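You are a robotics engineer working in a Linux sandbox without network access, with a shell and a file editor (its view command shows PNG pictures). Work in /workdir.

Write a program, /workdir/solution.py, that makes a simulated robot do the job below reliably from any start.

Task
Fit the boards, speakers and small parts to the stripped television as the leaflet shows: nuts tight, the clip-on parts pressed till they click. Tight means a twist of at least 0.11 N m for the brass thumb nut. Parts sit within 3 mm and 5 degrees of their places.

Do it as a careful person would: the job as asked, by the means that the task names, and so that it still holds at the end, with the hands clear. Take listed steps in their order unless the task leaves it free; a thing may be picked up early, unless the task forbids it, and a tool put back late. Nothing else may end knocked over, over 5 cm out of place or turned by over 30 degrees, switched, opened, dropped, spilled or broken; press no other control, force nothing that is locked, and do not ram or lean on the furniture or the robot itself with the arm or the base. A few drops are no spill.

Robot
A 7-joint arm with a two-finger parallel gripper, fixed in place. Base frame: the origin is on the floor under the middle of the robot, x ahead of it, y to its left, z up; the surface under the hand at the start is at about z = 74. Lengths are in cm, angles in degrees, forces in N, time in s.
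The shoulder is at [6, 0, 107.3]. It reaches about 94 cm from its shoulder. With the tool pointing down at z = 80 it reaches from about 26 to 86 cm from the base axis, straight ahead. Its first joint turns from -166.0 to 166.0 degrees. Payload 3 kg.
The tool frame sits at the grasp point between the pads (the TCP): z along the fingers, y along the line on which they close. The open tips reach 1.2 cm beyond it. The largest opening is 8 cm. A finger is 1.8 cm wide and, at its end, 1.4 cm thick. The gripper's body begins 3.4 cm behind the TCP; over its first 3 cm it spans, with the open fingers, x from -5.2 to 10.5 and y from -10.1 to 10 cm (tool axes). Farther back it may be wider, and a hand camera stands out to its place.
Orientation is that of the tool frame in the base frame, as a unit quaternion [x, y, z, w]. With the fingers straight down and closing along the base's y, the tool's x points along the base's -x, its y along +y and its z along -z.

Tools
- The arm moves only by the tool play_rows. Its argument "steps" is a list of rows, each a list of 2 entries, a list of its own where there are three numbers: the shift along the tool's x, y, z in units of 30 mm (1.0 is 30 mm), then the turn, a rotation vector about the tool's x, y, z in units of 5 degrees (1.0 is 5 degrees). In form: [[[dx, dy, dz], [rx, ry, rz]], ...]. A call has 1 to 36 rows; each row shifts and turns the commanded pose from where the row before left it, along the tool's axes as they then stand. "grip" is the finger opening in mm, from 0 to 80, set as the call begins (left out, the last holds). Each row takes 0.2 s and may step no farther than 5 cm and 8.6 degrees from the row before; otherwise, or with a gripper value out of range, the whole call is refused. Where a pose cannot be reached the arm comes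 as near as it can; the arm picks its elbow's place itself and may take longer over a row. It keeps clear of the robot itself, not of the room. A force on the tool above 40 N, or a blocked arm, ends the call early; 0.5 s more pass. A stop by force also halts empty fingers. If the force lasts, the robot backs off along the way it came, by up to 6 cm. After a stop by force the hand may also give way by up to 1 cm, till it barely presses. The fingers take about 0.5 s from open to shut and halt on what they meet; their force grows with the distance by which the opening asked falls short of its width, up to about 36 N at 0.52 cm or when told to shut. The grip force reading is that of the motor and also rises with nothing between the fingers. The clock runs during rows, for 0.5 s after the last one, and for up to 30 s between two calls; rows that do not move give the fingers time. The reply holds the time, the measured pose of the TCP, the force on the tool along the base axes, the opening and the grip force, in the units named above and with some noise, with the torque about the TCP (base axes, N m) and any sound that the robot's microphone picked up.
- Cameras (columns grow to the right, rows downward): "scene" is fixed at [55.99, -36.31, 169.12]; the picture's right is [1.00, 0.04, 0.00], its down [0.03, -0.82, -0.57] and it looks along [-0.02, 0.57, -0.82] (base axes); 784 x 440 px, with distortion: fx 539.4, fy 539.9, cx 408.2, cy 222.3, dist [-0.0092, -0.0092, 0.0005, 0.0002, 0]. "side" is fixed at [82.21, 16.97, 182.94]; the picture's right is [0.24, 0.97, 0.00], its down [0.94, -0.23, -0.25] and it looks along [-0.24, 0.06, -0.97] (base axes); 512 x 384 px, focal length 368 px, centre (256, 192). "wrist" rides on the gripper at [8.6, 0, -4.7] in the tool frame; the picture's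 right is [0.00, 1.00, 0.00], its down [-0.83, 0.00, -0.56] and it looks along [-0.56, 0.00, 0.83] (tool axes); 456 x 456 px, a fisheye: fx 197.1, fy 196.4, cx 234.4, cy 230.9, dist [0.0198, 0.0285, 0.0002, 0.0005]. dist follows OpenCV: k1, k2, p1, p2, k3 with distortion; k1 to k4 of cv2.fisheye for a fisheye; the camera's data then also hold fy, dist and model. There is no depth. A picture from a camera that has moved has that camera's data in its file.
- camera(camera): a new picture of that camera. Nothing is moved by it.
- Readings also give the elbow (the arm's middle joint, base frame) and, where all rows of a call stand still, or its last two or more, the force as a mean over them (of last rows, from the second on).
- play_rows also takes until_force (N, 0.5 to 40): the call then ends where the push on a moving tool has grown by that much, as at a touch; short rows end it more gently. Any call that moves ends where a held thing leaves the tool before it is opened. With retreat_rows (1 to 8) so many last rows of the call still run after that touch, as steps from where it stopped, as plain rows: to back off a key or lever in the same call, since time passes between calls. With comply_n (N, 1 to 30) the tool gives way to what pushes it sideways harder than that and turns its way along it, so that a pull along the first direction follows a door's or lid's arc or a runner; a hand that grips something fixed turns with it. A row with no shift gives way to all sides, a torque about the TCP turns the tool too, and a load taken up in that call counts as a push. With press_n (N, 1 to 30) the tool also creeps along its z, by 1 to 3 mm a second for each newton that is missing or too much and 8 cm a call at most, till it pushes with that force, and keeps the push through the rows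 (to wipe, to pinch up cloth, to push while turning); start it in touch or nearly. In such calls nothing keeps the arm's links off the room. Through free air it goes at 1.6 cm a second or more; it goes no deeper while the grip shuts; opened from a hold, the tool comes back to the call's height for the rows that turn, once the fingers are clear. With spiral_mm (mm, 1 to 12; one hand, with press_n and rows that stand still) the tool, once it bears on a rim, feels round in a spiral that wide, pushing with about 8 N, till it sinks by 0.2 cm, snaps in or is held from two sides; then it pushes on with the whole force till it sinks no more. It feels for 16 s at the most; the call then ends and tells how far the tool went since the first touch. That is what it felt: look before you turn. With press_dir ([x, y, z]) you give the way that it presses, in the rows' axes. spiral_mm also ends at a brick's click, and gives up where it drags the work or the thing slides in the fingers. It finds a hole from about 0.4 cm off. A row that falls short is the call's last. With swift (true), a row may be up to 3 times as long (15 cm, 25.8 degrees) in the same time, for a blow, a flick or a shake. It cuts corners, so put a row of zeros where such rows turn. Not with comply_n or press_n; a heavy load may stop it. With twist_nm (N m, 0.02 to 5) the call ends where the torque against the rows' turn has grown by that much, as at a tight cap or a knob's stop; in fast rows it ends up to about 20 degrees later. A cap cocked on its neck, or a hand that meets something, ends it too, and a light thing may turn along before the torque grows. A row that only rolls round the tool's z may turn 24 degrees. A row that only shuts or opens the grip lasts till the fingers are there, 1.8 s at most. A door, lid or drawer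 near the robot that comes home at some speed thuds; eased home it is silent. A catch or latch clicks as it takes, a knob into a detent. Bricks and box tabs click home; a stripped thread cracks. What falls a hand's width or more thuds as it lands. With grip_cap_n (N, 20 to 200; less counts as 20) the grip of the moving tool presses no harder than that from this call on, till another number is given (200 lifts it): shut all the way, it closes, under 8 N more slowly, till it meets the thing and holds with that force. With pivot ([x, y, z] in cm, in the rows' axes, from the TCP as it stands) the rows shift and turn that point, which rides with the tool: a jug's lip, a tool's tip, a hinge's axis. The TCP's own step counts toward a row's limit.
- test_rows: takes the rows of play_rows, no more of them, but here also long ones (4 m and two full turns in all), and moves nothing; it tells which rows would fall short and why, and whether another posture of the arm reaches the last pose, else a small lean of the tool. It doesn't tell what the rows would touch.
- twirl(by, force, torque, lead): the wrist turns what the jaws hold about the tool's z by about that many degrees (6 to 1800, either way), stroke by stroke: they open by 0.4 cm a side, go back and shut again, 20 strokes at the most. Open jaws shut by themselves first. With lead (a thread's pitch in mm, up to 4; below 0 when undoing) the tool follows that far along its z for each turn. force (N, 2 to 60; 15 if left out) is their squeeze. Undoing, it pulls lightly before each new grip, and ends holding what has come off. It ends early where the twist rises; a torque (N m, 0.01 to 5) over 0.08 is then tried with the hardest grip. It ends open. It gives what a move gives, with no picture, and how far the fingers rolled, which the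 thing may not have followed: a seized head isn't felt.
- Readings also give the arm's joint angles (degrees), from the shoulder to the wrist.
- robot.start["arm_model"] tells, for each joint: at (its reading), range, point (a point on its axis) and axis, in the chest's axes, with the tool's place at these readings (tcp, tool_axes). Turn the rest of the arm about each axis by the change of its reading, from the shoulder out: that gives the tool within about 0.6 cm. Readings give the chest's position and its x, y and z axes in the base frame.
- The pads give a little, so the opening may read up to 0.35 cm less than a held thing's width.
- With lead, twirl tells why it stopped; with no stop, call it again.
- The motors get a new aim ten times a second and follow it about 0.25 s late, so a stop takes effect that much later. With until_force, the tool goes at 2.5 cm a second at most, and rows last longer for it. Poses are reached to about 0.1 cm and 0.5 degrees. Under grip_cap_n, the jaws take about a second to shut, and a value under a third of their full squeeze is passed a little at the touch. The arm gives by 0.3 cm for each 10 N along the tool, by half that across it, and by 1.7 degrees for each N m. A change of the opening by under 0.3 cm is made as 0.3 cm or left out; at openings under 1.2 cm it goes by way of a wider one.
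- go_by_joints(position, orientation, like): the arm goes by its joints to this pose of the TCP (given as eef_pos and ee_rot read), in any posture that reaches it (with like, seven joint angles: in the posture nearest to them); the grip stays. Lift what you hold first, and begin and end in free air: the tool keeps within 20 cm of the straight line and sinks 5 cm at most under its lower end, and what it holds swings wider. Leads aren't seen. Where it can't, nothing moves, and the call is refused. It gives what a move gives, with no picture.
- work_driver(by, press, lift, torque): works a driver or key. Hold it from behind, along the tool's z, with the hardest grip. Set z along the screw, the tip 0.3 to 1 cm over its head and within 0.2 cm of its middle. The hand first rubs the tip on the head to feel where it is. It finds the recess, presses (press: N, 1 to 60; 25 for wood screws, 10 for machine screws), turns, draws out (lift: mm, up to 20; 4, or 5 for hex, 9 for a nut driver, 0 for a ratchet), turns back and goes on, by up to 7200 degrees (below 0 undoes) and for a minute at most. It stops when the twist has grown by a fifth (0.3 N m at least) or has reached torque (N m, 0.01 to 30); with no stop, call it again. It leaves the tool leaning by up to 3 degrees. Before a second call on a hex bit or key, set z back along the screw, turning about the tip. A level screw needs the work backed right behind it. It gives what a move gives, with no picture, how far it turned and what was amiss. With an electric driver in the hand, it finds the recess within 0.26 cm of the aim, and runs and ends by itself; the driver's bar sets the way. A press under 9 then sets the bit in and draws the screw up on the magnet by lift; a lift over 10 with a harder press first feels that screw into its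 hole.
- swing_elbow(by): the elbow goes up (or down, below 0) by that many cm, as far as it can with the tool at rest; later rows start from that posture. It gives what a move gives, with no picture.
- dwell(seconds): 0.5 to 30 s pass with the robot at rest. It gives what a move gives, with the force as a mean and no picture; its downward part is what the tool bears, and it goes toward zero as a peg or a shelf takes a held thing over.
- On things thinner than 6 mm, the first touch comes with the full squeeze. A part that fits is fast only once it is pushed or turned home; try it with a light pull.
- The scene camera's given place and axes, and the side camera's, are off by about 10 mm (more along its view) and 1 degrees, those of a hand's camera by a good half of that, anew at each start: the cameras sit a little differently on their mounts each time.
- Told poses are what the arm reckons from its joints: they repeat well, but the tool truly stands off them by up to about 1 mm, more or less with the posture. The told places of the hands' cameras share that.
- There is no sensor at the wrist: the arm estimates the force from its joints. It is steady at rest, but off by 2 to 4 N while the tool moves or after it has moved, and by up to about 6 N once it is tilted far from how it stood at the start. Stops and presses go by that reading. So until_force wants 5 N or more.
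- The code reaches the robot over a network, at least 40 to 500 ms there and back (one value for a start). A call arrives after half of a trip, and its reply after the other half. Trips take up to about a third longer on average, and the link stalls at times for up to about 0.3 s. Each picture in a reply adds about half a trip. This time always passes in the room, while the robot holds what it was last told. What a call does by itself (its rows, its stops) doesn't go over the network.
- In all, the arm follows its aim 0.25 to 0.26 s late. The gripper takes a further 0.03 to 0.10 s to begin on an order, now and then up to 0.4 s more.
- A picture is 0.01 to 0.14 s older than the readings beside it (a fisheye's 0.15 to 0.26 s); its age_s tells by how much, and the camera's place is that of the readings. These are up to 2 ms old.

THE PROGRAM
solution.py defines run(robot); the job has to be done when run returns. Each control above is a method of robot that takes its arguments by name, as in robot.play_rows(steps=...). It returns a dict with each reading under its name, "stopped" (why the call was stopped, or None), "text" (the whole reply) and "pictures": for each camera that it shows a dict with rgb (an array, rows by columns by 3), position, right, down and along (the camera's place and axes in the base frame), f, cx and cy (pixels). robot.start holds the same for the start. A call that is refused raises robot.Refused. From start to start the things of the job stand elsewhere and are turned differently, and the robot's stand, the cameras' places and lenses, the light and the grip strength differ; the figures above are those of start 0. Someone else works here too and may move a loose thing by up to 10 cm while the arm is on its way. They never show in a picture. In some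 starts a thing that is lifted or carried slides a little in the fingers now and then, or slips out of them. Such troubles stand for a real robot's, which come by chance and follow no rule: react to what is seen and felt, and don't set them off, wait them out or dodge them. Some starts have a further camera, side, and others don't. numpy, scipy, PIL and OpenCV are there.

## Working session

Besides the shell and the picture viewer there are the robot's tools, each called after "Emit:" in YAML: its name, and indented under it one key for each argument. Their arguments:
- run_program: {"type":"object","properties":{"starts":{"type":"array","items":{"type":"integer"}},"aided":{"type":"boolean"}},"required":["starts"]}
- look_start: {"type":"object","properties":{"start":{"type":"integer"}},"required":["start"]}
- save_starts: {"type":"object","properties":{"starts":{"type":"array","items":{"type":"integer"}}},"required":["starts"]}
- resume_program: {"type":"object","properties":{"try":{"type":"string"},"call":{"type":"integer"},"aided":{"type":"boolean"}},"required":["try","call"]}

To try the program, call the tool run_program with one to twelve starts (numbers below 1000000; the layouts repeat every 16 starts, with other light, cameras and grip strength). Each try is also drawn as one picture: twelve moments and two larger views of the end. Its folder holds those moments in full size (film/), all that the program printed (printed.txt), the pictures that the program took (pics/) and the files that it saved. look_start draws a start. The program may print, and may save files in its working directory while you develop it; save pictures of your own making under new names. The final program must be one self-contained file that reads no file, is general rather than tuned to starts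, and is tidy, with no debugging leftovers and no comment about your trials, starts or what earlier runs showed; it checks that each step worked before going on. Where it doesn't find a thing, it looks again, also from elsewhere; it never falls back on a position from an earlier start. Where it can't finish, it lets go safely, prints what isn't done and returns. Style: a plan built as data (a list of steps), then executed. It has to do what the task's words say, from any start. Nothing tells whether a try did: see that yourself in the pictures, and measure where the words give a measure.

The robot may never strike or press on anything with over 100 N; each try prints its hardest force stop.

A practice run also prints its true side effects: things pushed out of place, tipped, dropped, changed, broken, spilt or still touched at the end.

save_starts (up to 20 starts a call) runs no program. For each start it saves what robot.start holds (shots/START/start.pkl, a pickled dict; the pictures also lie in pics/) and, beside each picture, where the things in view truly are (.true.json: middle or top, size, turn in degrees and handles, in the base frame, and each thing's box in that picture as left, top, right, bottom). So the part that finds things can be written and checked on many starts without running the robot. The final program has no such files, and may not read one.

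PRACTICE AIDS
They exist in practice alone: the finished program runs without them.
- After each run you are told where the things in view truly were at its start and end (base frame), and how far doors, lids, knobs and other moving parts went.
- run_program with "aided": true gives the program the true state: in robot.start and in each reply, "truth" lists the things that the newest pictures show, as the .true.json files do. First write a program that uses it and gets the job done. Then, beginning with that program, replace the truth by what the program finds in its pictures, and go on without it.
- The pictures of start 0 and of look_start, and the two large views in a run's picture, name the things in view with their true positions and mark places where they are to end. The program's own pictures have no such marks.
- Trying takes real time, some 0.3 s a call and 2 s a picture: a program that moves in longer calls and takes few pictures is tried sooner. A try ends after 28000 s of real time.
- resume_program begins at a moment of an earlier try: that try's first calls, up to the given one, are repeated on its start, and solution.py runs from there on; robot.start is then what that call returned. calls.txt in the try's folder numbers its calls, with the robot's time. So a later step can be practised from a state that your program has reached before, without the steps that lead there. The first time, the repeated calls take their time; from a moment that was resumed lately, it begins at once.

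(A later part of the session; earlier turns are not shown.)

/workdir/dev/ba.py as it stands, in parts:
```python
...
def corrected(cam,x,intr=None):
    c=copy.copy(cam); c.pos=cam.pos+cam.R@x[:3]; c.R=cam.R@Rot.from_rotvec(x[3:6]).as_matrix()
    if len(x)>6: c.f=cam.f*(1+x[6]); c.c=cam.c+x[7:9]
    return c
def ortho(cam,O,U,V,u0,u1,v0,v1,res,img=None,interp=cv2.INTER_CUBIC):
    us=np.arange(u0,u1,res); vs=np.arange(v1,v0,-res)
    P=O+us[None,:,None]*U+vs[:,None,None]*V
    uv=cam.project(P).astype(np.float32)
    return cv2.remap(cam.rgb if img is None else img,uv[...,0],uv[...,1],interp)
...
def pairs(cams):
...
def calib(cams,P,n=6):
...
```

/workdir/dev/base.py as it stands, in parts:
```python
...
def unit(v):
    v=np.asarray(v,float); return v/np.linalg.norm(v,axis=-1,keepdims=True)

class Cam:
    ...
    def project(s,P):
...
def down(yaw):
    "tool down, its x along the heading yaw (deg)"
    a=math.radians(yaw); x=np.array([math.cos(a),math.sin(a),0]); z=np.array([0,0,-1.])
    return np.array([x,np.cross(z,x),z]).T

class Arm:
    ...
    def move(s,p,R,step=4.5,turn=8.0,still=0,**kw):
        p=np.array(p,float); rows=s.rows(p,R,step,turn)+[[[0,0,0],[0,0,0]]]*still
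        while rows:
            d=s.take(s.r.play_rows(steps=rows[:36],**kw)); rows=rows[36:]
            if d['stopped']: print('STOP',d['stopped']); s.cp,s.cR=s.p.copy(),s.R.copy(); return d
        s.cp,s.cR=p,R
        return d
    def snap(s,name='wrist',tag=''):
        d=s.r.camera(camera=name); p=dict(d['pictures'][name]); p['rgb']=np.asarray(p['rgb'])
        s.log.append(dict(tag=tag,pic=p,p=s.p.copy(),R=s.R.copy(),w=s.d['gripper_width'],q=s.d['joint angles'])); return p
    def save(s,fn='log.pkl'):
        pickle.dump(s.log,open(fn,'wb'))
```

Emit:
run_program:
  starts: [0]
  aided: true

```text
start 0: the program ran to its end; ended at 28 s after 41 calls; force stops 0; side effects: none; picture: runs/005_start0/film.png
truly, at the start (base frame, cm): nylon spacer middle [36.7, 24.8, 74.6], turned 81.0 degrees; nylon spacer middle [33.1, 31.8, 75.4], turned -127.0 degrees; nylon spacer middle [41.6, 22.8, 75.4], turned -68.0 degrees; nylon spacer middle [32.1, 34.9, 75.4], turned 172.0 degrees; green main board middle [85.7, 17.1, 76.8], turned -87.0 degrees; blue timing board middle [27.7, 60.2, 76.3], turned -45.0 degrees; brass thumb nut middle [37.1, 33.1, 75.5], turned -71.0 degrees; brass thumb nut middle [46.8, 22.2, 75.5], turned 22.0 degrees; brass thumb nut middle [51.2, 10.2, 74.7], turned 68.0 degrees; brass thumb nut middle [51.6, 18.5, 75.5], turned 4.0 degrees; black heat sink middle [84.3, -5.6, 75.3], turned 11.0 degrees; brown supply board middle [37.5, 67.2, 77.1], turned -32.0 degrees; tin shield middle [37.5, 51.0, 75.8], turned 32.0 degrees; small speaker middle [29.1, 48.1, 76.0], turned -45.0 degrees; small speaker middle [59.5, -0.8, 75.3], turned 144.0 degrees; white mains inlet middle [23.3, 57.8, 75.7], turned 179.0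 degrees
truly, at the end (base frame, cm): nylon spacer middle [36.7, 24.8, 74.6], turned 81.0 degrees; nylon spacer middle [33.1, 31.8, 75.4], turned -127.0 degrees; nylon spacer middle [41.6, 22.8, 75.4], turned -68.0 degrees; nylon spacer middle [32.1, 34.9, 75.4], turned 172.0 degrees; green main board middle [85.7, 17.1, 76.8], turned -87.0 degrees; blue timing board middle [27.7, 60.2, 76.3], turned -45.0 degrees; brass thumb nut middle [37.1, 33.1, 75.5], turned -71.0 degrees; brass thumb nut middle [46.8, 22.2, 75.5], turned 22.0 degrees; brass thumb nut middle [51.2, 10.2, 74.7], turned 68.0 degrees; brass thumb nut middle [51.6, 18.5, 75.5], turned 4.0 degrees; black heat sink middle [84.3, -5.6, 75.3], turned 11.0 degrees; brown supply board middle [37.5, 67.2, 77.1], turned -32.0 degrees; tin shield middle [37.5, 51.0, 75.8], turned 32.0 degrees; small speaker middle [29.1, 48.1, 76.0], turned -45.0 degrees; small speaker middle [59.5, -0.8, 75.3], turned 144.0 degrees; white mains inlet middle [23.3, 57.8, 75.7], turned 179.0 degrees
, 'yaw': 144.0, 'tilt': 90, 'foot_top_z': [74.0, 76.6]}, {'name': 'white mains inlet', 'centre': [23.3, 57.8, 75.7], 'size': [2.8, 1.8, 2.2], 'yaw': 179.0, 'tilt': 90, 'foot_top_z': [74.8, 76.6]}], 'pictures': {}}
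{'stopped': None, 'text': 'every row is in reach', 'every row is in reach': '', 'truth': [{'name': 'nylon spacer', 'centre': [36.7, 24.8, 74.6], 'size': [1.2, 1.2, 1.2], 'yaw': 81.0, 'tilt': 0, 'foot_top_z': [74.0, 75.2]}, {'name': 'nylon spacer', 'centre': [33.1, 31.8, 75.4], 'size': [1.2, 1.2, 1.2], 'yaw': -127.0, 'tilt': 0, 'foot_top_z': [74.8, 76.0]}, {'name': 'nylon spacer', 'centre': [41.6, 22.8, 75.4], 'size': [1.2, 1.2, 1.2], 'yaw': -68.0, 'tilt': 0, 'foot_top_z': [74.8, 76.0]}, {'name': 'nylon spacer', 'centre': [32.1, 34.9, 75.4], 'size': [1.2, 1.2, 1.2], 'yaw': 172.0, 'tilt': 0, 'foot_top_z': [74.8, 76.0]}, {'name': 'green main board', 'centre': [85.7, 17.1, 76.8], 'size': [14.0, 10.0, 2.0], 'yaw': -87.0, 'tilt': 0, 'foot_top_z': [75.8, 77.8]}, {'name': 'blue timing board', 'centre': [27.7, 60.2, 76.3], 'size': [5.6, 3.4, 1.1], 'yaw': -45.0, 'tilt': 0, 'foot_top_z': [75.8, 76.9]}, {'name': 'brass thumb nut', 'centre': [37.1, 33.1, 75.5], 'size': [1.6, 1.6, 1.4], 'yaw': -71.0, 'tilt': 0, 'foot_top_z': [74.8, 76.2]}, {'name': 'brass thumb nut', 'centre': [46.8, 22.2, 75.5], 'size': [1.6, 1.6, 1.4], 'yaw': 22.0, 'tilt': 0, 'foot_top_z': [74.8, 76.2]}, {'name': 'brass thumb nut', 'centre': [51.2, 10.2, 74.7], 'size': [1.6, 1.6, 1.4], 'yaw': 68.0, 'tilt': 0, 'foot_top_z': [74.0, 75.4]}, {'name': 'brass thumb nut', 'centre': [51.6, 18.5, 75.5], 'size': [1.6, 1.6, 1.4], 'yaw': 4.0, 'tilt': 0, 'foot_top_z': [74.8, 76.2]}, {'name': 'black heat sink', 'centre': [84.3, -5.6, 75.3], 'size': [4.2, 2.6, 1.6], 'yaw': 11.0, 'tilt': 13, 'foot_top_z': [74.0, 76.5]}, {'name': 'brown supply board', 'centre': [37.5, 67.2, 77.1], 'size': [11.2, 8.8, 2.6], 'yaw': -32.0, 'tilt': 9, 'foot_top_z': [74.8, 79.4]}, {'name': 'tin shield', 'centre': [37.5, 51.0, 75.8], 'size': [7.0, 4.8, 2.0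], 'yaw': 32.0, 'tilt': 0, 'foot_top_z': [74.8, 76.8]}, {'name': 'small speaker', 'centre': [29.1, 48.1, 76.0], 'size': [9.4, 2.6, 2.4], 'yaw': -45.0, 'tilt': 0, 'foot_top_z': [74.8, 77.2]}, {'name': 'small speaker', 'centre': [59.5, -0.8, 75.3], 'size': [9.4, 2.6, 2.4], 'yaw': 144.0, 'tilt': 90, 'foot_top_z': [74.0, 76.6]}, {'name': 'white mains inlet', 'centre': [23.3, 57.8, 75.7], 'size': [2.8, 1.8, 2.2], 'yaw': 179.0, 'tilt': 90, 'foot_top_z': [74.8, 76.6]}], 'pictures': {}}
```

```bash
cd /workdir; cut -c1-330 runs/005_start0/printed.txt | grep -v '^ *$' | sed -n '1,18p;37,60p'; python3 - <<'E'
import sys; sys.path.insert(0,'/workdir/dev')
from ba import *
np.set_printoptions(precision=3,suppress=True,linewidth=150)
L=pickle.load(open('runs/005_start0/log.pkl','rb'))
x=np.array([-0.251 ,  0.0051, -0.1887, -0.0011, -0.0028, -0.0044,  0.0001, -1.0382,  0.5428])
C={l['tag']:corrected(Cam(l['pic']),x) for l in L}
U=unit([1,-1,0.]);V=unit([1,1,0.]);O=np.array([58.2,32.5,0])
z=76.85
g={t:cv2.GaussianBlur(ortho(c,O+[0,0,z],U,V,5,13,-8,-2.5,.02).mean(2).astype(np.float32),(0,0),5) for t,c in C.items()}
for t,a in g.items():
    r=cv2.matchTemplate(a,g['s1_3'][25:-25,25:-25],cv2.TM_CCOEFF_NORMED); _,m,_,l=cv2.minMaxLoc(r)
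    print(t,round(m,2),round((l[0]-25)*.02,2),round(-(l[1]-25)*.02,2),end=' | ' if t[-1]!='3' else '\n')
E
```

```text
cmd [56.5 30.8 82. ] 4.5 [56.52, 30.77, 82.04] [-0.382, 0.924, 0.0, 0.0]
     [50.36 24.8  86.66] [ 0.3973  0.4001 -0.8259] 0.219
     [50.36 24.8  86.66] [ 0.3979  0.4007 -0.8253] 0.232
     [50.37 24.8  86.67] [ 0.398   0.4008 -0.8252] 0.234
   dw 7.0 [56.49, 30.76, 82.02] [0.5, 1.1, 0.6]
     [50.37 24.8  86.67] [ 0.398   0.4008 -0.8252] 0.213
cmd [62.51 24.79 82.  ] 8.4 [62.42, 24.88, 82.02] [-0.383, 0.924, 0.002, -0.001]
     [56.34 18.79 86.68] [ 0.3976  0.4006 -0.8255] 0.236
     [56.35 18.79 86.68] [ 0.3981  0.4006 -0.8253] 0.239
     [56.34 18.78 86.67] [ 0.3983  0.4005 -0.8253] 0.218
   dw 10.9 [62.45, 24.76, 82.01] [-0.5, -0.3, 1.3]
     [56.34 18.79 86.67] [ 0.3981  0.4005 -0.8253] 0.24
cmd [67.46 29.74 82.  ] 12.2 [67.46, 29.69, 82.11] [-0.382, 0.924, 0.0, -0.001]
     [61.33 23.73 86.72] [ 0.3966  0.3997 -0.8265] 0.243
     [61.33 23.73 86.72] [ 0.3975  0.4007 -0.8256] 0.212
     [61.32 23.72 86.7 ] [ 0.3976  0.4008 -0.8255] 0.235
   dw 14.7 [67.42, 29.68, 82.06] [-0.2, -1.2, 0.9]
     [61.33 23.71 86.71] [ 0.3978  0.4007 -0.8254] 0.213
taken
{'stopped': None, 'text': 'would fall short: row 2 (row 2: the arm is stretched; short by 70.0 cm and 0.0 degrees; no clear posture reaches the last pose from here)', 'would fall short': 'row 2 (row 2: the arm is stretched; short by 70.0 cm and 0.0 degrees; no clear posture reaches the last pose from here)', 'truth': [{'name': '
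{'stopped': None, 'text': 'would fall short: row 2 (row 2: joint 7 at its end (1 is at the shoulder); short by 0.0 cm and 68.0 degrees; another posture of the arm reaches the last pose)', 'would fall short': 'row 2 (row 2: joint 7 at its end (1 is at the shoulder); short by 0.0 cm and 68.0 degrees; another posture of the arm rea
{'stopped': None, 'text': 'every row is in reach', 'every row is in reach': '', 'truth': [{'name': 'nylon spacer', 'centre': [36.7, 24.8, 74.6], 'size': [1.2, 1.2, 1.2], 'yaw': 81.0, 'tilt': 0, 'foot_top_z': [74.0, 75.2]}, {'name': 'nylon spacer', 'centre': [33.1, 31.8, 75.4], 'size': [1.2, 1.2, 1.2], 'yaw': -127.0, 'tilt': 0, '
s0_0 0.93 -0.1 -0.02 | s0_1 0.94 -0.04 0.04 | s0_2 0.93 -0.04 0.04 | s0_3 0.93 -0.06 0.02
s1_0 0.98 0.1 -0.02 | s1_1 0.99 0.02 0.02 | s1_2 0.99 0.0 -0.02 | s1_3 1.0 0.0 0.0
s2_0 0.55 -0.04 0.0 | s2_1 0.54 0.0 0.04 | s2_2 0.53 0.0 0.02 | s2_3 0.53 0.02 0.02
s3_0 0.99 0.04 0.02 | s3_1 1.0 0.02 0.0 | s3_2 1.0 0.02 0.02 | s3_3 1.0 0.02 0.02
s4_0 0.88 0.2 -0.14 | s4_1 0.88 0.0 -0.04 | s4_2 0.88 0.0 -0.02 | s4_3 0.88 0.02 0.0
s5_0 0.99 -0.04 -0.08 | s5_1 0.99 0.02 0.04 | s5_2 0.99 0.0 0.02 | s5_3 0.99 0.0 0.02
```

```bash
cd /workdir && cat > dev/e4.py <<'E'
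def run(robot):
    A=Arm(robot)
    U=unit([1,-1,0.]);V=unit([1,1,0.]);O=np.array([58.2,32.5,0])
    def go(p,R,tag):
        rows=A.rows(p,R)
        t=robot.test_rows(steps=rows[:36])['text']
        if 'short' in t: print(tag,'skip',t[:90]); return
        d=A.move(p,R,still=6); A.snap(tag=tag)
        if np.linalg.norm(A.p-p)>.5: print(tag,'off',d['text'][-300:]); A.cp,A.cR=A.p.copy(),A.R.copy()
    def view(c,yaw,z,tag,back=0,side=0,tilt=(0,0,0)):
        R=down(yaw)@Rot.from_rotvec(np.radians(tilt)).as_matrix(); p=np.array([c[0],c[1],z])-down(yaw)[:,0]*(8.6-back)+down(yaw)[:,1]*side
        go(p,R,tag)
    A.move([45,25,104],down(225))
    for yaw in (135,180,225,270,315):
        view(O-4*V,yaw,92,f'cal{yaw}',back=4)
    for i,t in enumerate([(25,0,0),(-25,0,0),(0,25,0),(0,-25,0)]):
        view(O-4*V,225,92,f'calt{i}',back=4,tilt=t)
    A.move(A.cp,down(225))
    for v in (-11,-3,3):
        for u in ((-17,-8.5,0,8.5,17) if v!=-3 else (17,8.5,0,-8.5,-17)):
            view(O+u*U+v*V,225,82,f'tv{u}_{v}')
    A.move(A.cp-8*V+[0,0,4],A.cR)
    def part(name,c,z,y0):
        A.move([A.cp[0],A.cp[1],86],A.cR)
        for k,(yaw,back,side) in enumerate([(y0,0,0),(y0,7,0),(y0+70,6,0),(y0+140,6,0),(y0-70,6,0),(y0-110,6,0),(y0,4,0)]):
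            view(c,yaw,z,f'{name}{k}',back,side)
    part('main',(84,17.1),82,200)
    part('plate',(79,-3.7),81.5,190)
    part('sink',(84.3,-5.6),81.5,190)
    part('spkb',(59.5,-.8),80,190)
    part('nut',(46.8,22.2),79.5,215)
    part('spacer',(32.6,33.3),79.5,225)
    part('saddle',(25.2,44.4),80,245)
    part('spk',(29.1,48.1),80,245)
    part('shield',(37.5,51),81.5,245)
    part('supply',(37.5,67.2),82.5,245)
    part('timing',(27.7,60.2),81.5,245)
    part('inlet',(23.3,57.8),80,250)
    part('key',(14.6,53.8),79.5,255)
    A.save()
E
cat dev/base.py dev/e4.py > solution.py
```

```text
(no output)
```

Emit:
run_program:
  starts: [0]
  aided: true

```text
start 0: the program ran to its end; ended at 306 s after 267 calls; force stops 0; side effects: none; picture: runs/006_start0/film.png
truly, at the start (base frame, cm): nylon spacer middle [36.7, 24.8, 74.6], turned 81.0 degrees; nylon spacer middle [33.1, 31.8, 75.4], turned -127.0 degrees; nylon spacer middle [41.6, 22.8, 75.4], turned -68.0 degrees; nylon spacer middle [32.1, 34.9, 75.4], turned 172.0 degrees; green main board middle [85.7, 17.1, 76.8], turned -87.0 degrees; blue timing board middle [27.7, 60.2, 76.3], turned -45.0 degrees; brass thumb nut middle [37.1, 33.1, 75.5], turned -71.0 degrees; brass thumb nut middle [46.8, 22.2, 75.5], turned 22.0 degrees; brass thumb nut middle [51.2, 10.2, 74.7], turned 68.0 degrees; brass thumb nut middle [51.6, 18.5, 75.5], turned 4.0 degrees; black heat sink middle [84.3, -5.6, 75.3], turned 11.0 degrees; brown supply board middle [37.5, 67.2, 77.1], turned -32.0 degrees; tin shield middle [37.5, 51.0, 75.8], turned 32.0 degrees; small speaker middle [29.1, 48.1, 76.0], turned -45.0 degrees; small speaker middle [59.5, -0.8, 75.3], turned 144.0 degrees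; white mains inlet middle [23.3, 57.8, 75.7], turned 179.0 degrees
truly, at the end (base frame, cm): nylon spacer middle [36.7, 24.8, 74.6], turned 81.0 degrees; nylon spacer middle [33.1, 31.8, 75.4], turned -127.0 degrees; nylon spacer middle [41.6, 22.8, 75.4], turned -68.0 degrees; nylon spacer middle [32.1, 34.9, 75.4], turned 172.0 degrees; green main board middle [85.7, 17.1, 76.8], turned -87.0 degrees; blue timing board middle [27.7, 60.2, 76.3], turned -45.0 degrees; brass thumb nut middle [37.1, 33.1, 75.5], turned -71.0 degrees; brass thumb nut middle [46.8, 22.2, 75.5], turned 22.0 degrees; brass thumb nut middle [51.2, 10.2, 74.7], turned 68.0 degrees; brass thumb nut middle [51.6, 18.5, 75.5], turned 4.0 degrees; black heat sink middle [84.3, -5.6, 75.3], turned 11.0 degrees; brown supply board middle [37.5, 67.2, 77.1], turned -32.0 degrees; tin shield middle [37.5, 51.0, 75.8], turned 32.0 degrees; small speaker middle [29.1, 48.1, 76.0], turned -45.0 degrees; small speaker middle [59.5, -0.8, 75.3], turned 144.0 degrees; white mains inlet middle [23.3, 57.8, 75.7], turned 179.0 degrees
 its end (1 is at the shoulder); s
saddle6 skip would fall short: row 2, 3, 4, 5, 6, 7, 8, 9, 10, 11, 12, 13, 14 (row 2: joint 7 at its en
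spk0 skip would fall short: row 2, 3, 4, 5, 6, 7, 8, 9, 10, 11, 12, 13, 14 (row 2: joint 7 at its en
spk1 skip would fall short: row 2, 3, 4, 5, 6, 7, 8, 9, 10, 11, 12, 13, 14 (row 2: joint 7 at its en
spk2 skip would fall short: row 2, 3, 4, 5, 6, 7, 8, 9, 10, 11, 12, 13, 14, 15, 16, 17, 18, 19, 20, 
spk4 skip would fall short: row 15, 16, 17, 18, 19 (row 15: joint 7 at its end (1 is at the shoulder
spk6 skip would fall short: row 1, 2, 3, 4, 5, 6, 7, 8, 9, 10, 11, 12, 13, 14 (row 1: joint 7 at its
shield0 skip would fall short: row 1, 2, 3, 4, 5, 6, 7, 8, 9, 10, 11, 12, 13, 14 (row 1: joint 7 at its
shield1 skip would fall short: row 1, 2, 3, 4, 5, 6, 7, 8, 9, 10, 11, 12, 13, 14 (row 1: joint 7 at its
shield2 skip would fall short: row 1, 2, 3, 4, 5, 6, 7, 8, 9, 10, 11, 12, 13, 14, 15, 16, 17, 18, 19, 2
shield4 skip would fall short: row 14, 15, 16, 17, 18, 19 (row 14: joint 7 at its end (1 is at the shou
shield5 skip would fall short: row 14 (row 14: joint 7 at its end (1 is at the shoulder); short by 0.3 
supply0 skip would fall short: row 5 (row 5: the arm is stretched; short by 2.6 cm and 0.0 degrees; no 
supply4 skip would fall short: row 13, 14, 15, 16, 17, 18, 19 (row 13: joint 7 at its end (1 is at the 
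supply5 skip would fall short: row 13, 14 (row 13: joint 7 at its end (1 is at the shoulder); short by 
timing4 skip would fall short: row 15, 16, 17, 18, 19 (row 15: joint 7 at its end (1 is at the shoulder
timing6 skip would fall short: row 1, 2, 3, 4, 5, 6, 7, 8, 9, 10, 11, 12, 13, 14 (row 1: joint 7 at its
inlet0 skip would fall short: row 1, 2, 3, 4, 5, 6, 7, 8, 9, 10, 11, 12, 13, 14, 15 (row 1: joint 7 at
inlet1 skip would fall short: row 1, 2, 3, 4, 5, 6, 7, 8, 9, 10, 11, 12, 13, 14, 15 (row 1: joint 7 at
inlet4 skip would fall short: row 15, 16, 17, 18, 19 (row 15: joint 7 at its end (1 is at the shoulder
inlet6 skip would fall short: row 1, 2, 3, 4, 5, 6, 7, 8, 9, 10, 11, 12, 13, 14 (row 1: joint 7 at its
key0 skip would fall short: row 1, 2, 3, 4, 5, 6, 7, 8, 9, 10, 11, 12, 13, 14, 15 (row 1: joint 7 at
key1 skip would fall short: row 1, 2, 3, 4, 5, 6, 7, 8, 9, 10, 11, 12, 13, 14, 15 (row 1: joint 7 at
key4 skip would fall short: row 16, 17, 18, 19 (row 16: joint 7 at its end (1 is at the shoulder); s
key6 skip would fall short: row 2, 3, 4, 5, 6, 7, 8, 9, 10, 11, 12, 13, 14 (row 2: joint 7 at its en
```

```bash
cd /workdir; cat > dev/show.py <<'E'
import sys; sys.path.insert(0,'/workdir/dev')
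from ba import *
from PIL import Image
def look(cam,P,half,n=300,img=None):
    "pinhole crop towards P, half = half width in cm at P, world z up"
    z=unit(P-cam.pos); d=np.linalg.norm(P-cam.pos)
    x=np.cross(z,[0,0,1.]); x=unit(x) if np.linalg.norm(x)>.25 else unit(-cam.R[:,0]-z*(-cam.R[:,0]@z)); y=np.cross(z,x)
    g=np.linspace(-half,half,n); Q=P+g[None,:,None]*x+g[:,None,None]*y
    uv=cam.project(Q).astype(np.float32)
    return cv2.remap(cam.rgb if img is None else img,uv[...,0],uv[...,1],cv2.INTER_CUBIC),(x,y,z,d)
def gam(I,g=.6): return (255*(I/255.)**g).astype(np.uint8)
def grid(I,n,fn='/workdir/v/a.png'):
    I=list(I)
    while len(I)%n: I.append(np.zeros_like(I[0]))
    Image.fromarray(np.vstack([np.hstack(I[i:i+n]) for i in range(0,len(I),n)])).save(fn)
E
python3 - <<'E'
import sys; sys.path.insert(0,'/workdir/dev')
from show import *
np.set_printoptions(precision=4,suppress=True,linewidth=150)
L=pickle.load(open('runs/006_start0/log.pkl','rb'))
print([l['tag'] for l in L])
cams=[Cam(l['pic']) for l in L[:24]]
P=pairs(cams)
print(calib(cams,P)); print(calib(cams,P,9))
E
```

```text
['cal135', 'cal180', 'cal225', 'cal270', 'cal315', 'calt0', 'calt1', 'calt2', 'calt3', 'tv-17_-11', 'tv-8.5_-11', 'tv0_-11', 'tv8.5_-11', 'tv17_-11', 'tv17_-3', 'tv8.5_-3', 'tv0_-3', 'tv-8.5_-3', 'tv-17_-3', 'tv-17_3', 'tv-8.5_3', 'tv0_3', 'tv8.5_3', 'tv17_3', 'main2', 'main3', 'plate1', 'plate2', 'plate3', 'plate6', 'sink1', 'sink2', 'sink3', 'spkb0', 'spkb1', 'spkb2', 'spkb3', 'spkb6', 'nut0', 'nut1', 'nut2', 'nut3', 'nut5', 'spacer2', 'spacer3', 'spacer5', 'saddle2', 'saddle3', 'saddle5', 'spk3', 'spk5', 'shield3', 'shield6', 'supply1', 'supply2', 'supply3', 'supply6', 'timing0', 'timing1', 'timing2', 'timing3', 'timing5', 'inlet2', 'inlet3', 'inlet5', 'key2', 'key3', 'key5']
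(array([-0.2199, -0.2984,  0.1925,  0.0009,  0.0014, -0.004 ]), np.float64(0.1617704827103076), 18250, array([0.0025, 0.0039, 0.0045, 0.0001, 0.0001, 0.0001]))
(array([-0.2306, -0.2211,  0.189 , -0.0044,  0.0009, -0.0039,  0.0004, -0.1685,  1.4616]), np.float64(0.1486479409100157), 18250, array([0.0046, 0.0065, 0.0098, 0.0003, 0.0004, 0.0001, 0.0003, 0.0937, 0.0831]))
```

```bash
cd /workdir; python3 - <<'E'
import sys; sys.path.insert(0,'/workdir/dev')
from show import *
L=pickle.load(open('runs/006_start0/log.pkl','rb'))
x=np.array([-0.2199, -0.2984,  0.1925,  0.0009,  0.0014, -0.004 ])
C={l['tag']:corrected(Cam(l['pic']),x) for l in L}
I=[]
for n,P,h in [('main',(85.7,17.1,76.3),7),('plate',(79,-3.7,76.5),6),('sink',(84.3,-5.6,75.3),3),('spkb',(59.5,-.8,75.3),5.5),('spk',(29.1,48.1,76),5.5),('supply',(37.5,67.2,77),6.5)]:
    for t in C:
        if t[:-1]==n: I.append(gam(look(C[t],np.array(P),h,360)[0]))
grid(I,5)
I=[]
for n,P,h in [('nut',(46.8,22.2,75.5),1.6),('spacer',(33.1,31.8,75.4),1.6),('saddle',(25.2,44.4,75.4),2),('shield',(37.5,51,75.8),4.5),('timing',(27.7,60.2,76),3.6),('inlet',(23.3,57.8,75.7),2.3),('key',(14.6,53.8,75.7),3)]:
    for t in C:
        if t[:-1]==n: I.append(gam(look(C[t],np.array(P),h,300)[0]))
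grid(I,6,'v/b.png')
E
```

```text
(no output)
```

View /workdir/v/a.png

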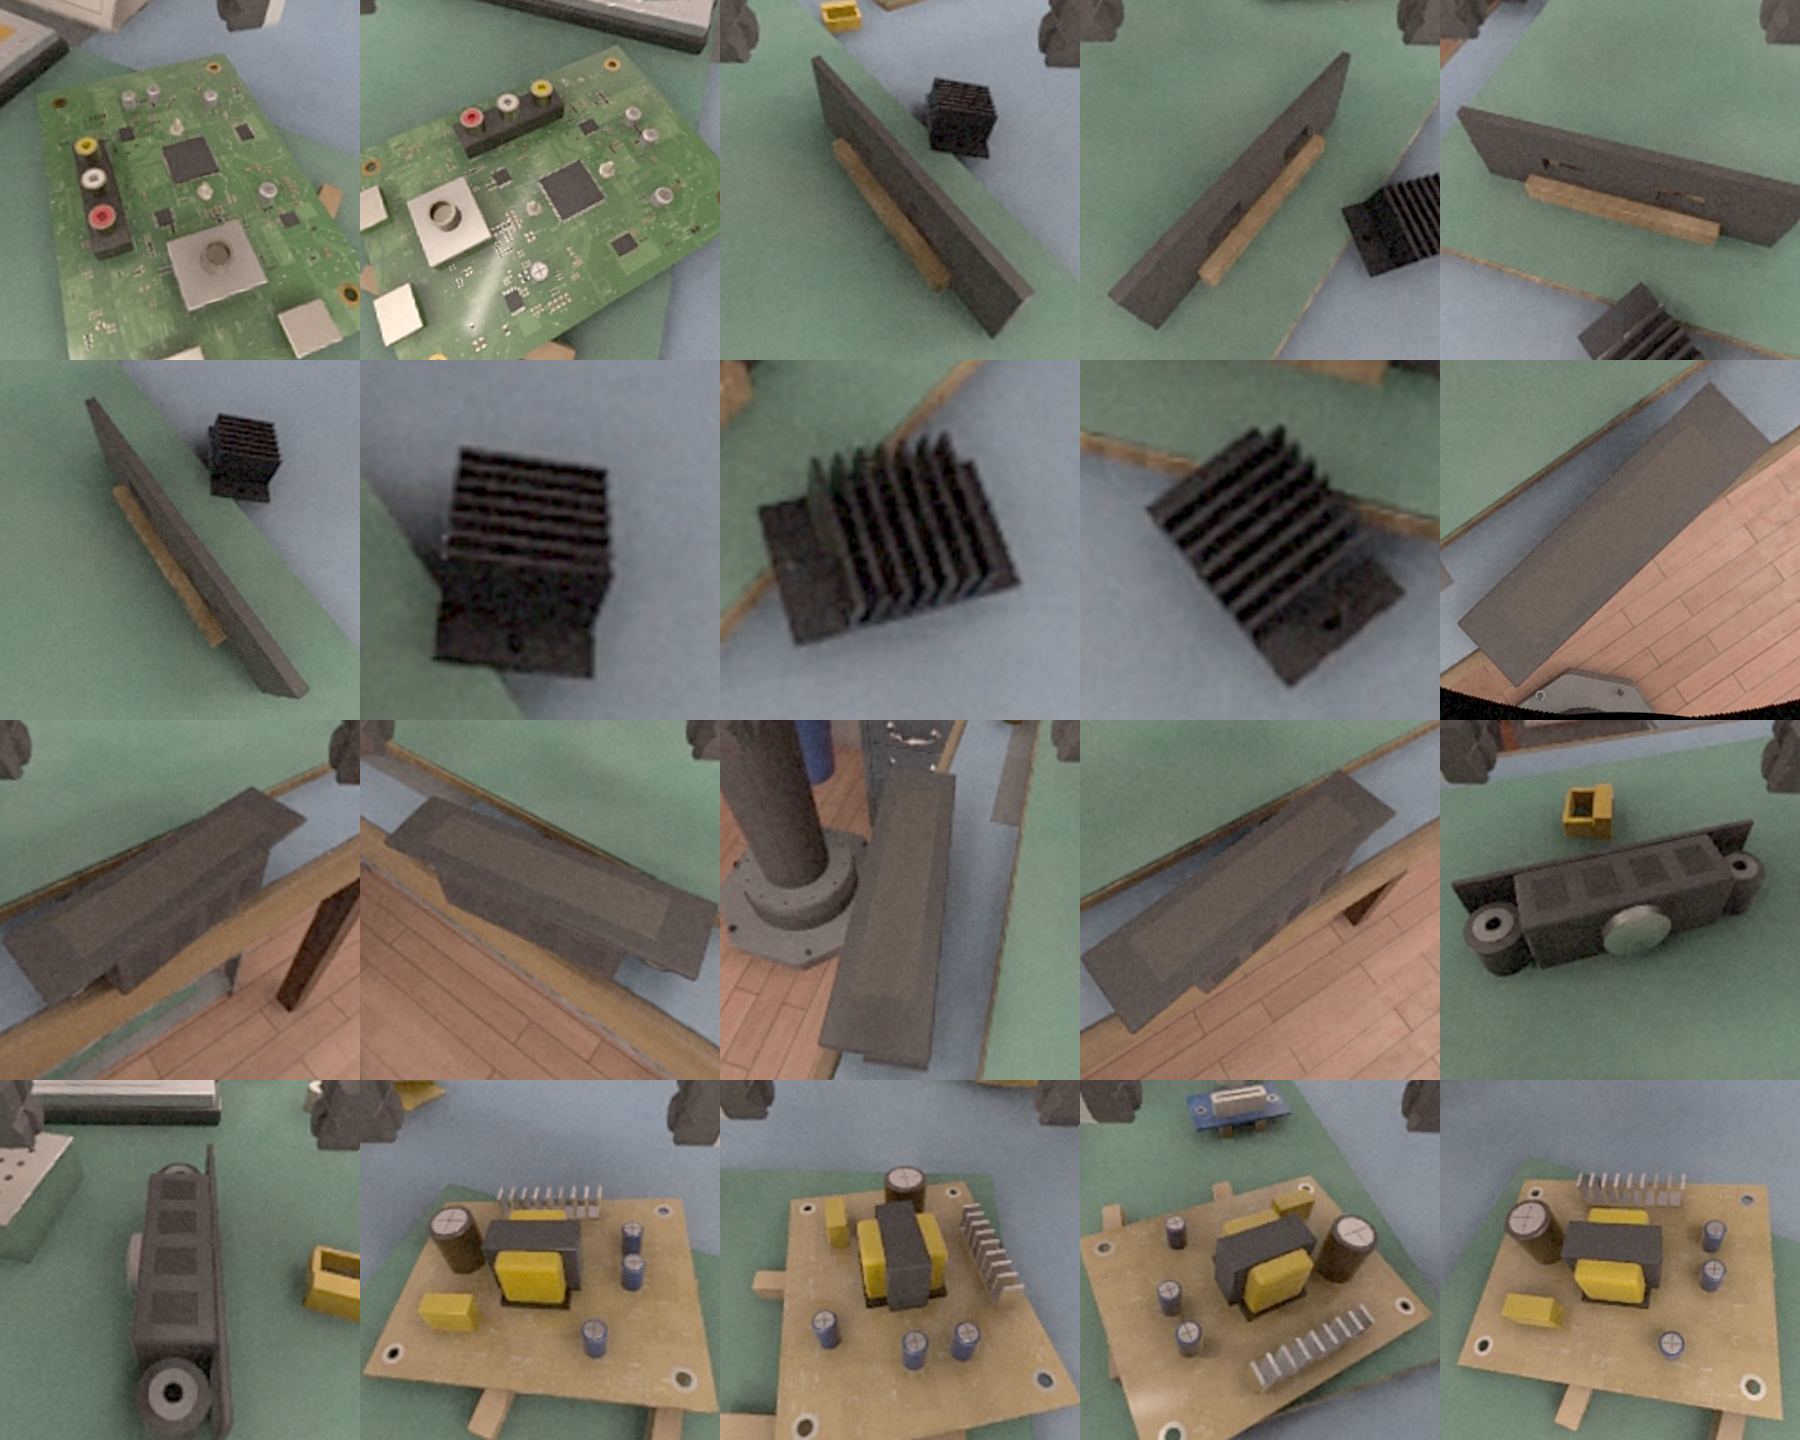

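View /workdir/v/b.png

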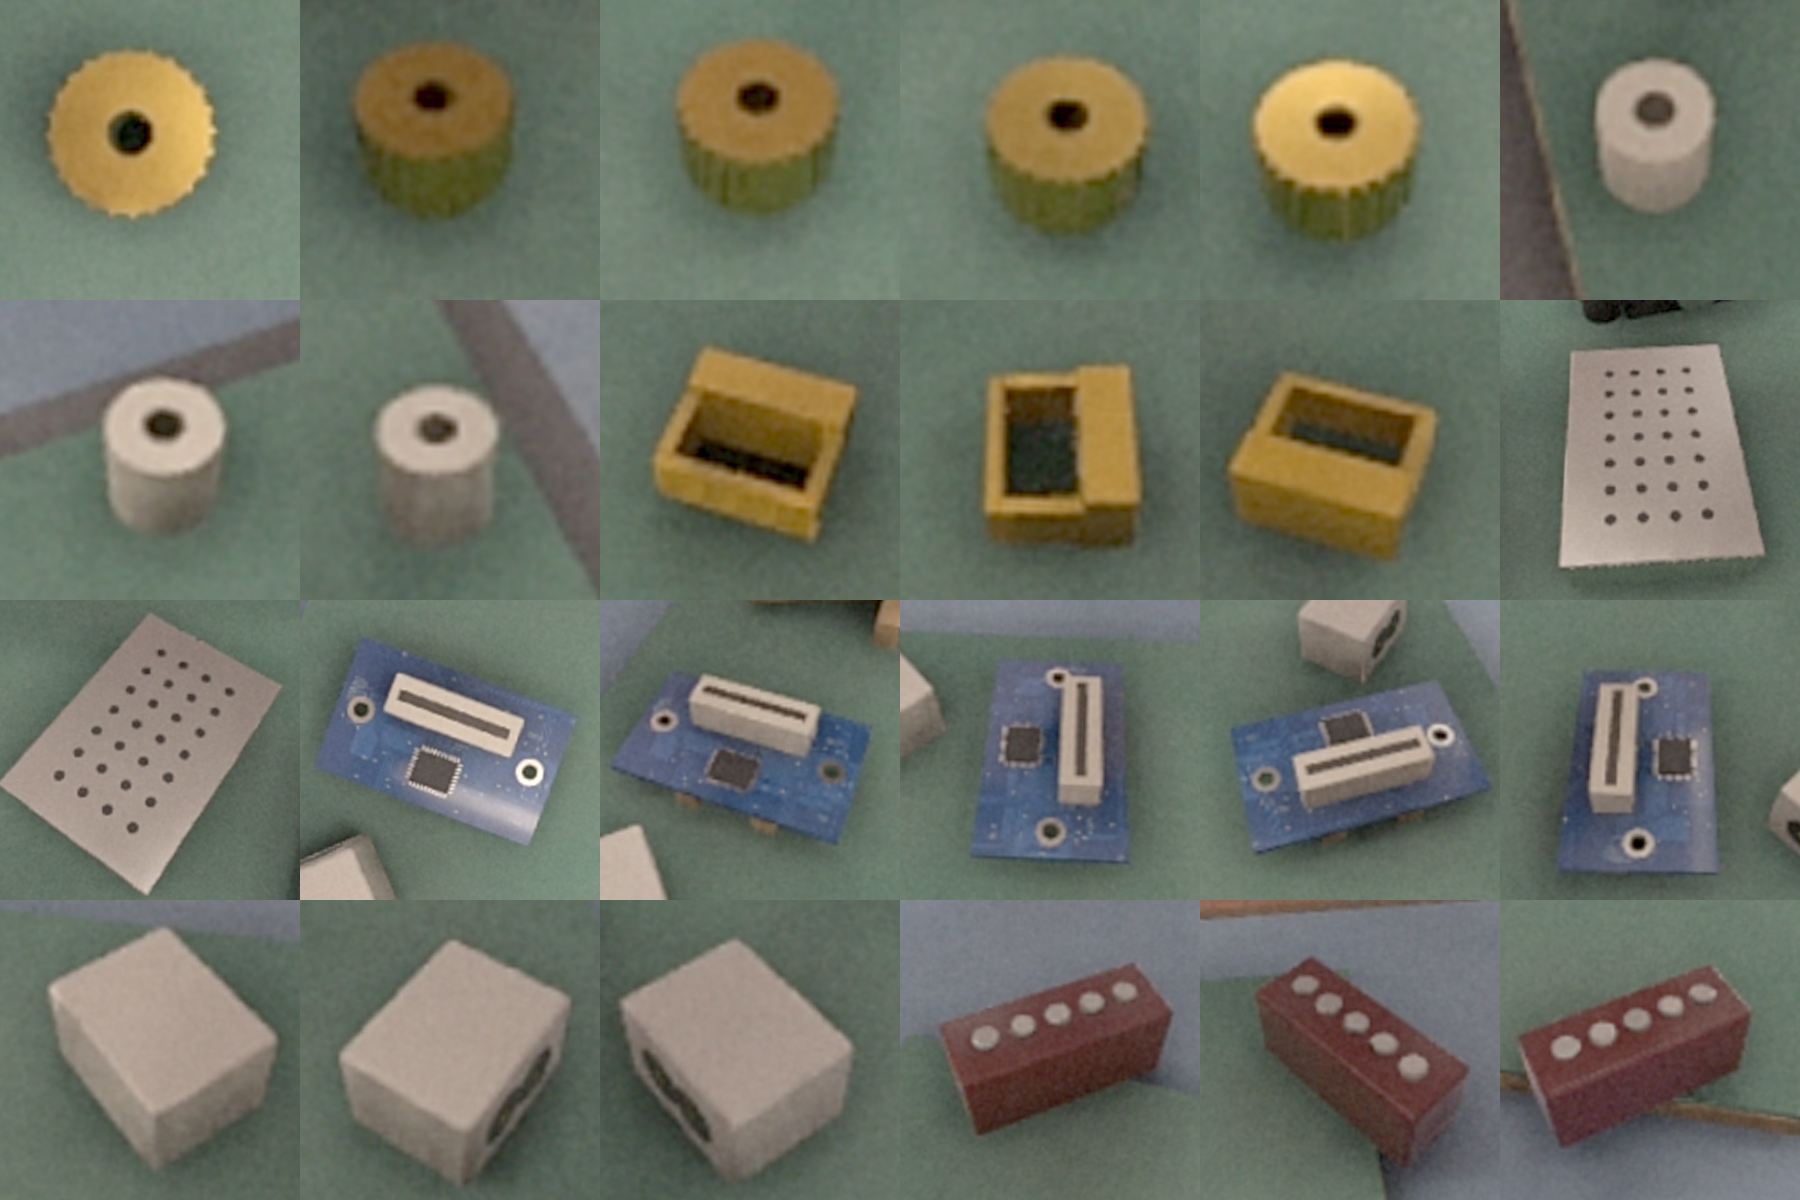

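```bash
cd /workdir; python3 - <<'E'
import sys; sys.path.insert(0,'/workdir/dev')
from show import *
I=[]
for s in range(16):
    d=pickle.load(open(f'shots/{s}/start.pkl','rb'))
    c=Cam(d['pictures']['wrist'])
    I.append(ortho(c,np.array([0,0,76.]),np.array([0,-1.,0]),np.array([1.,0,0]),-90,50,0,110,.35))
grid(I,4)
E
```

```text
(no output)
```

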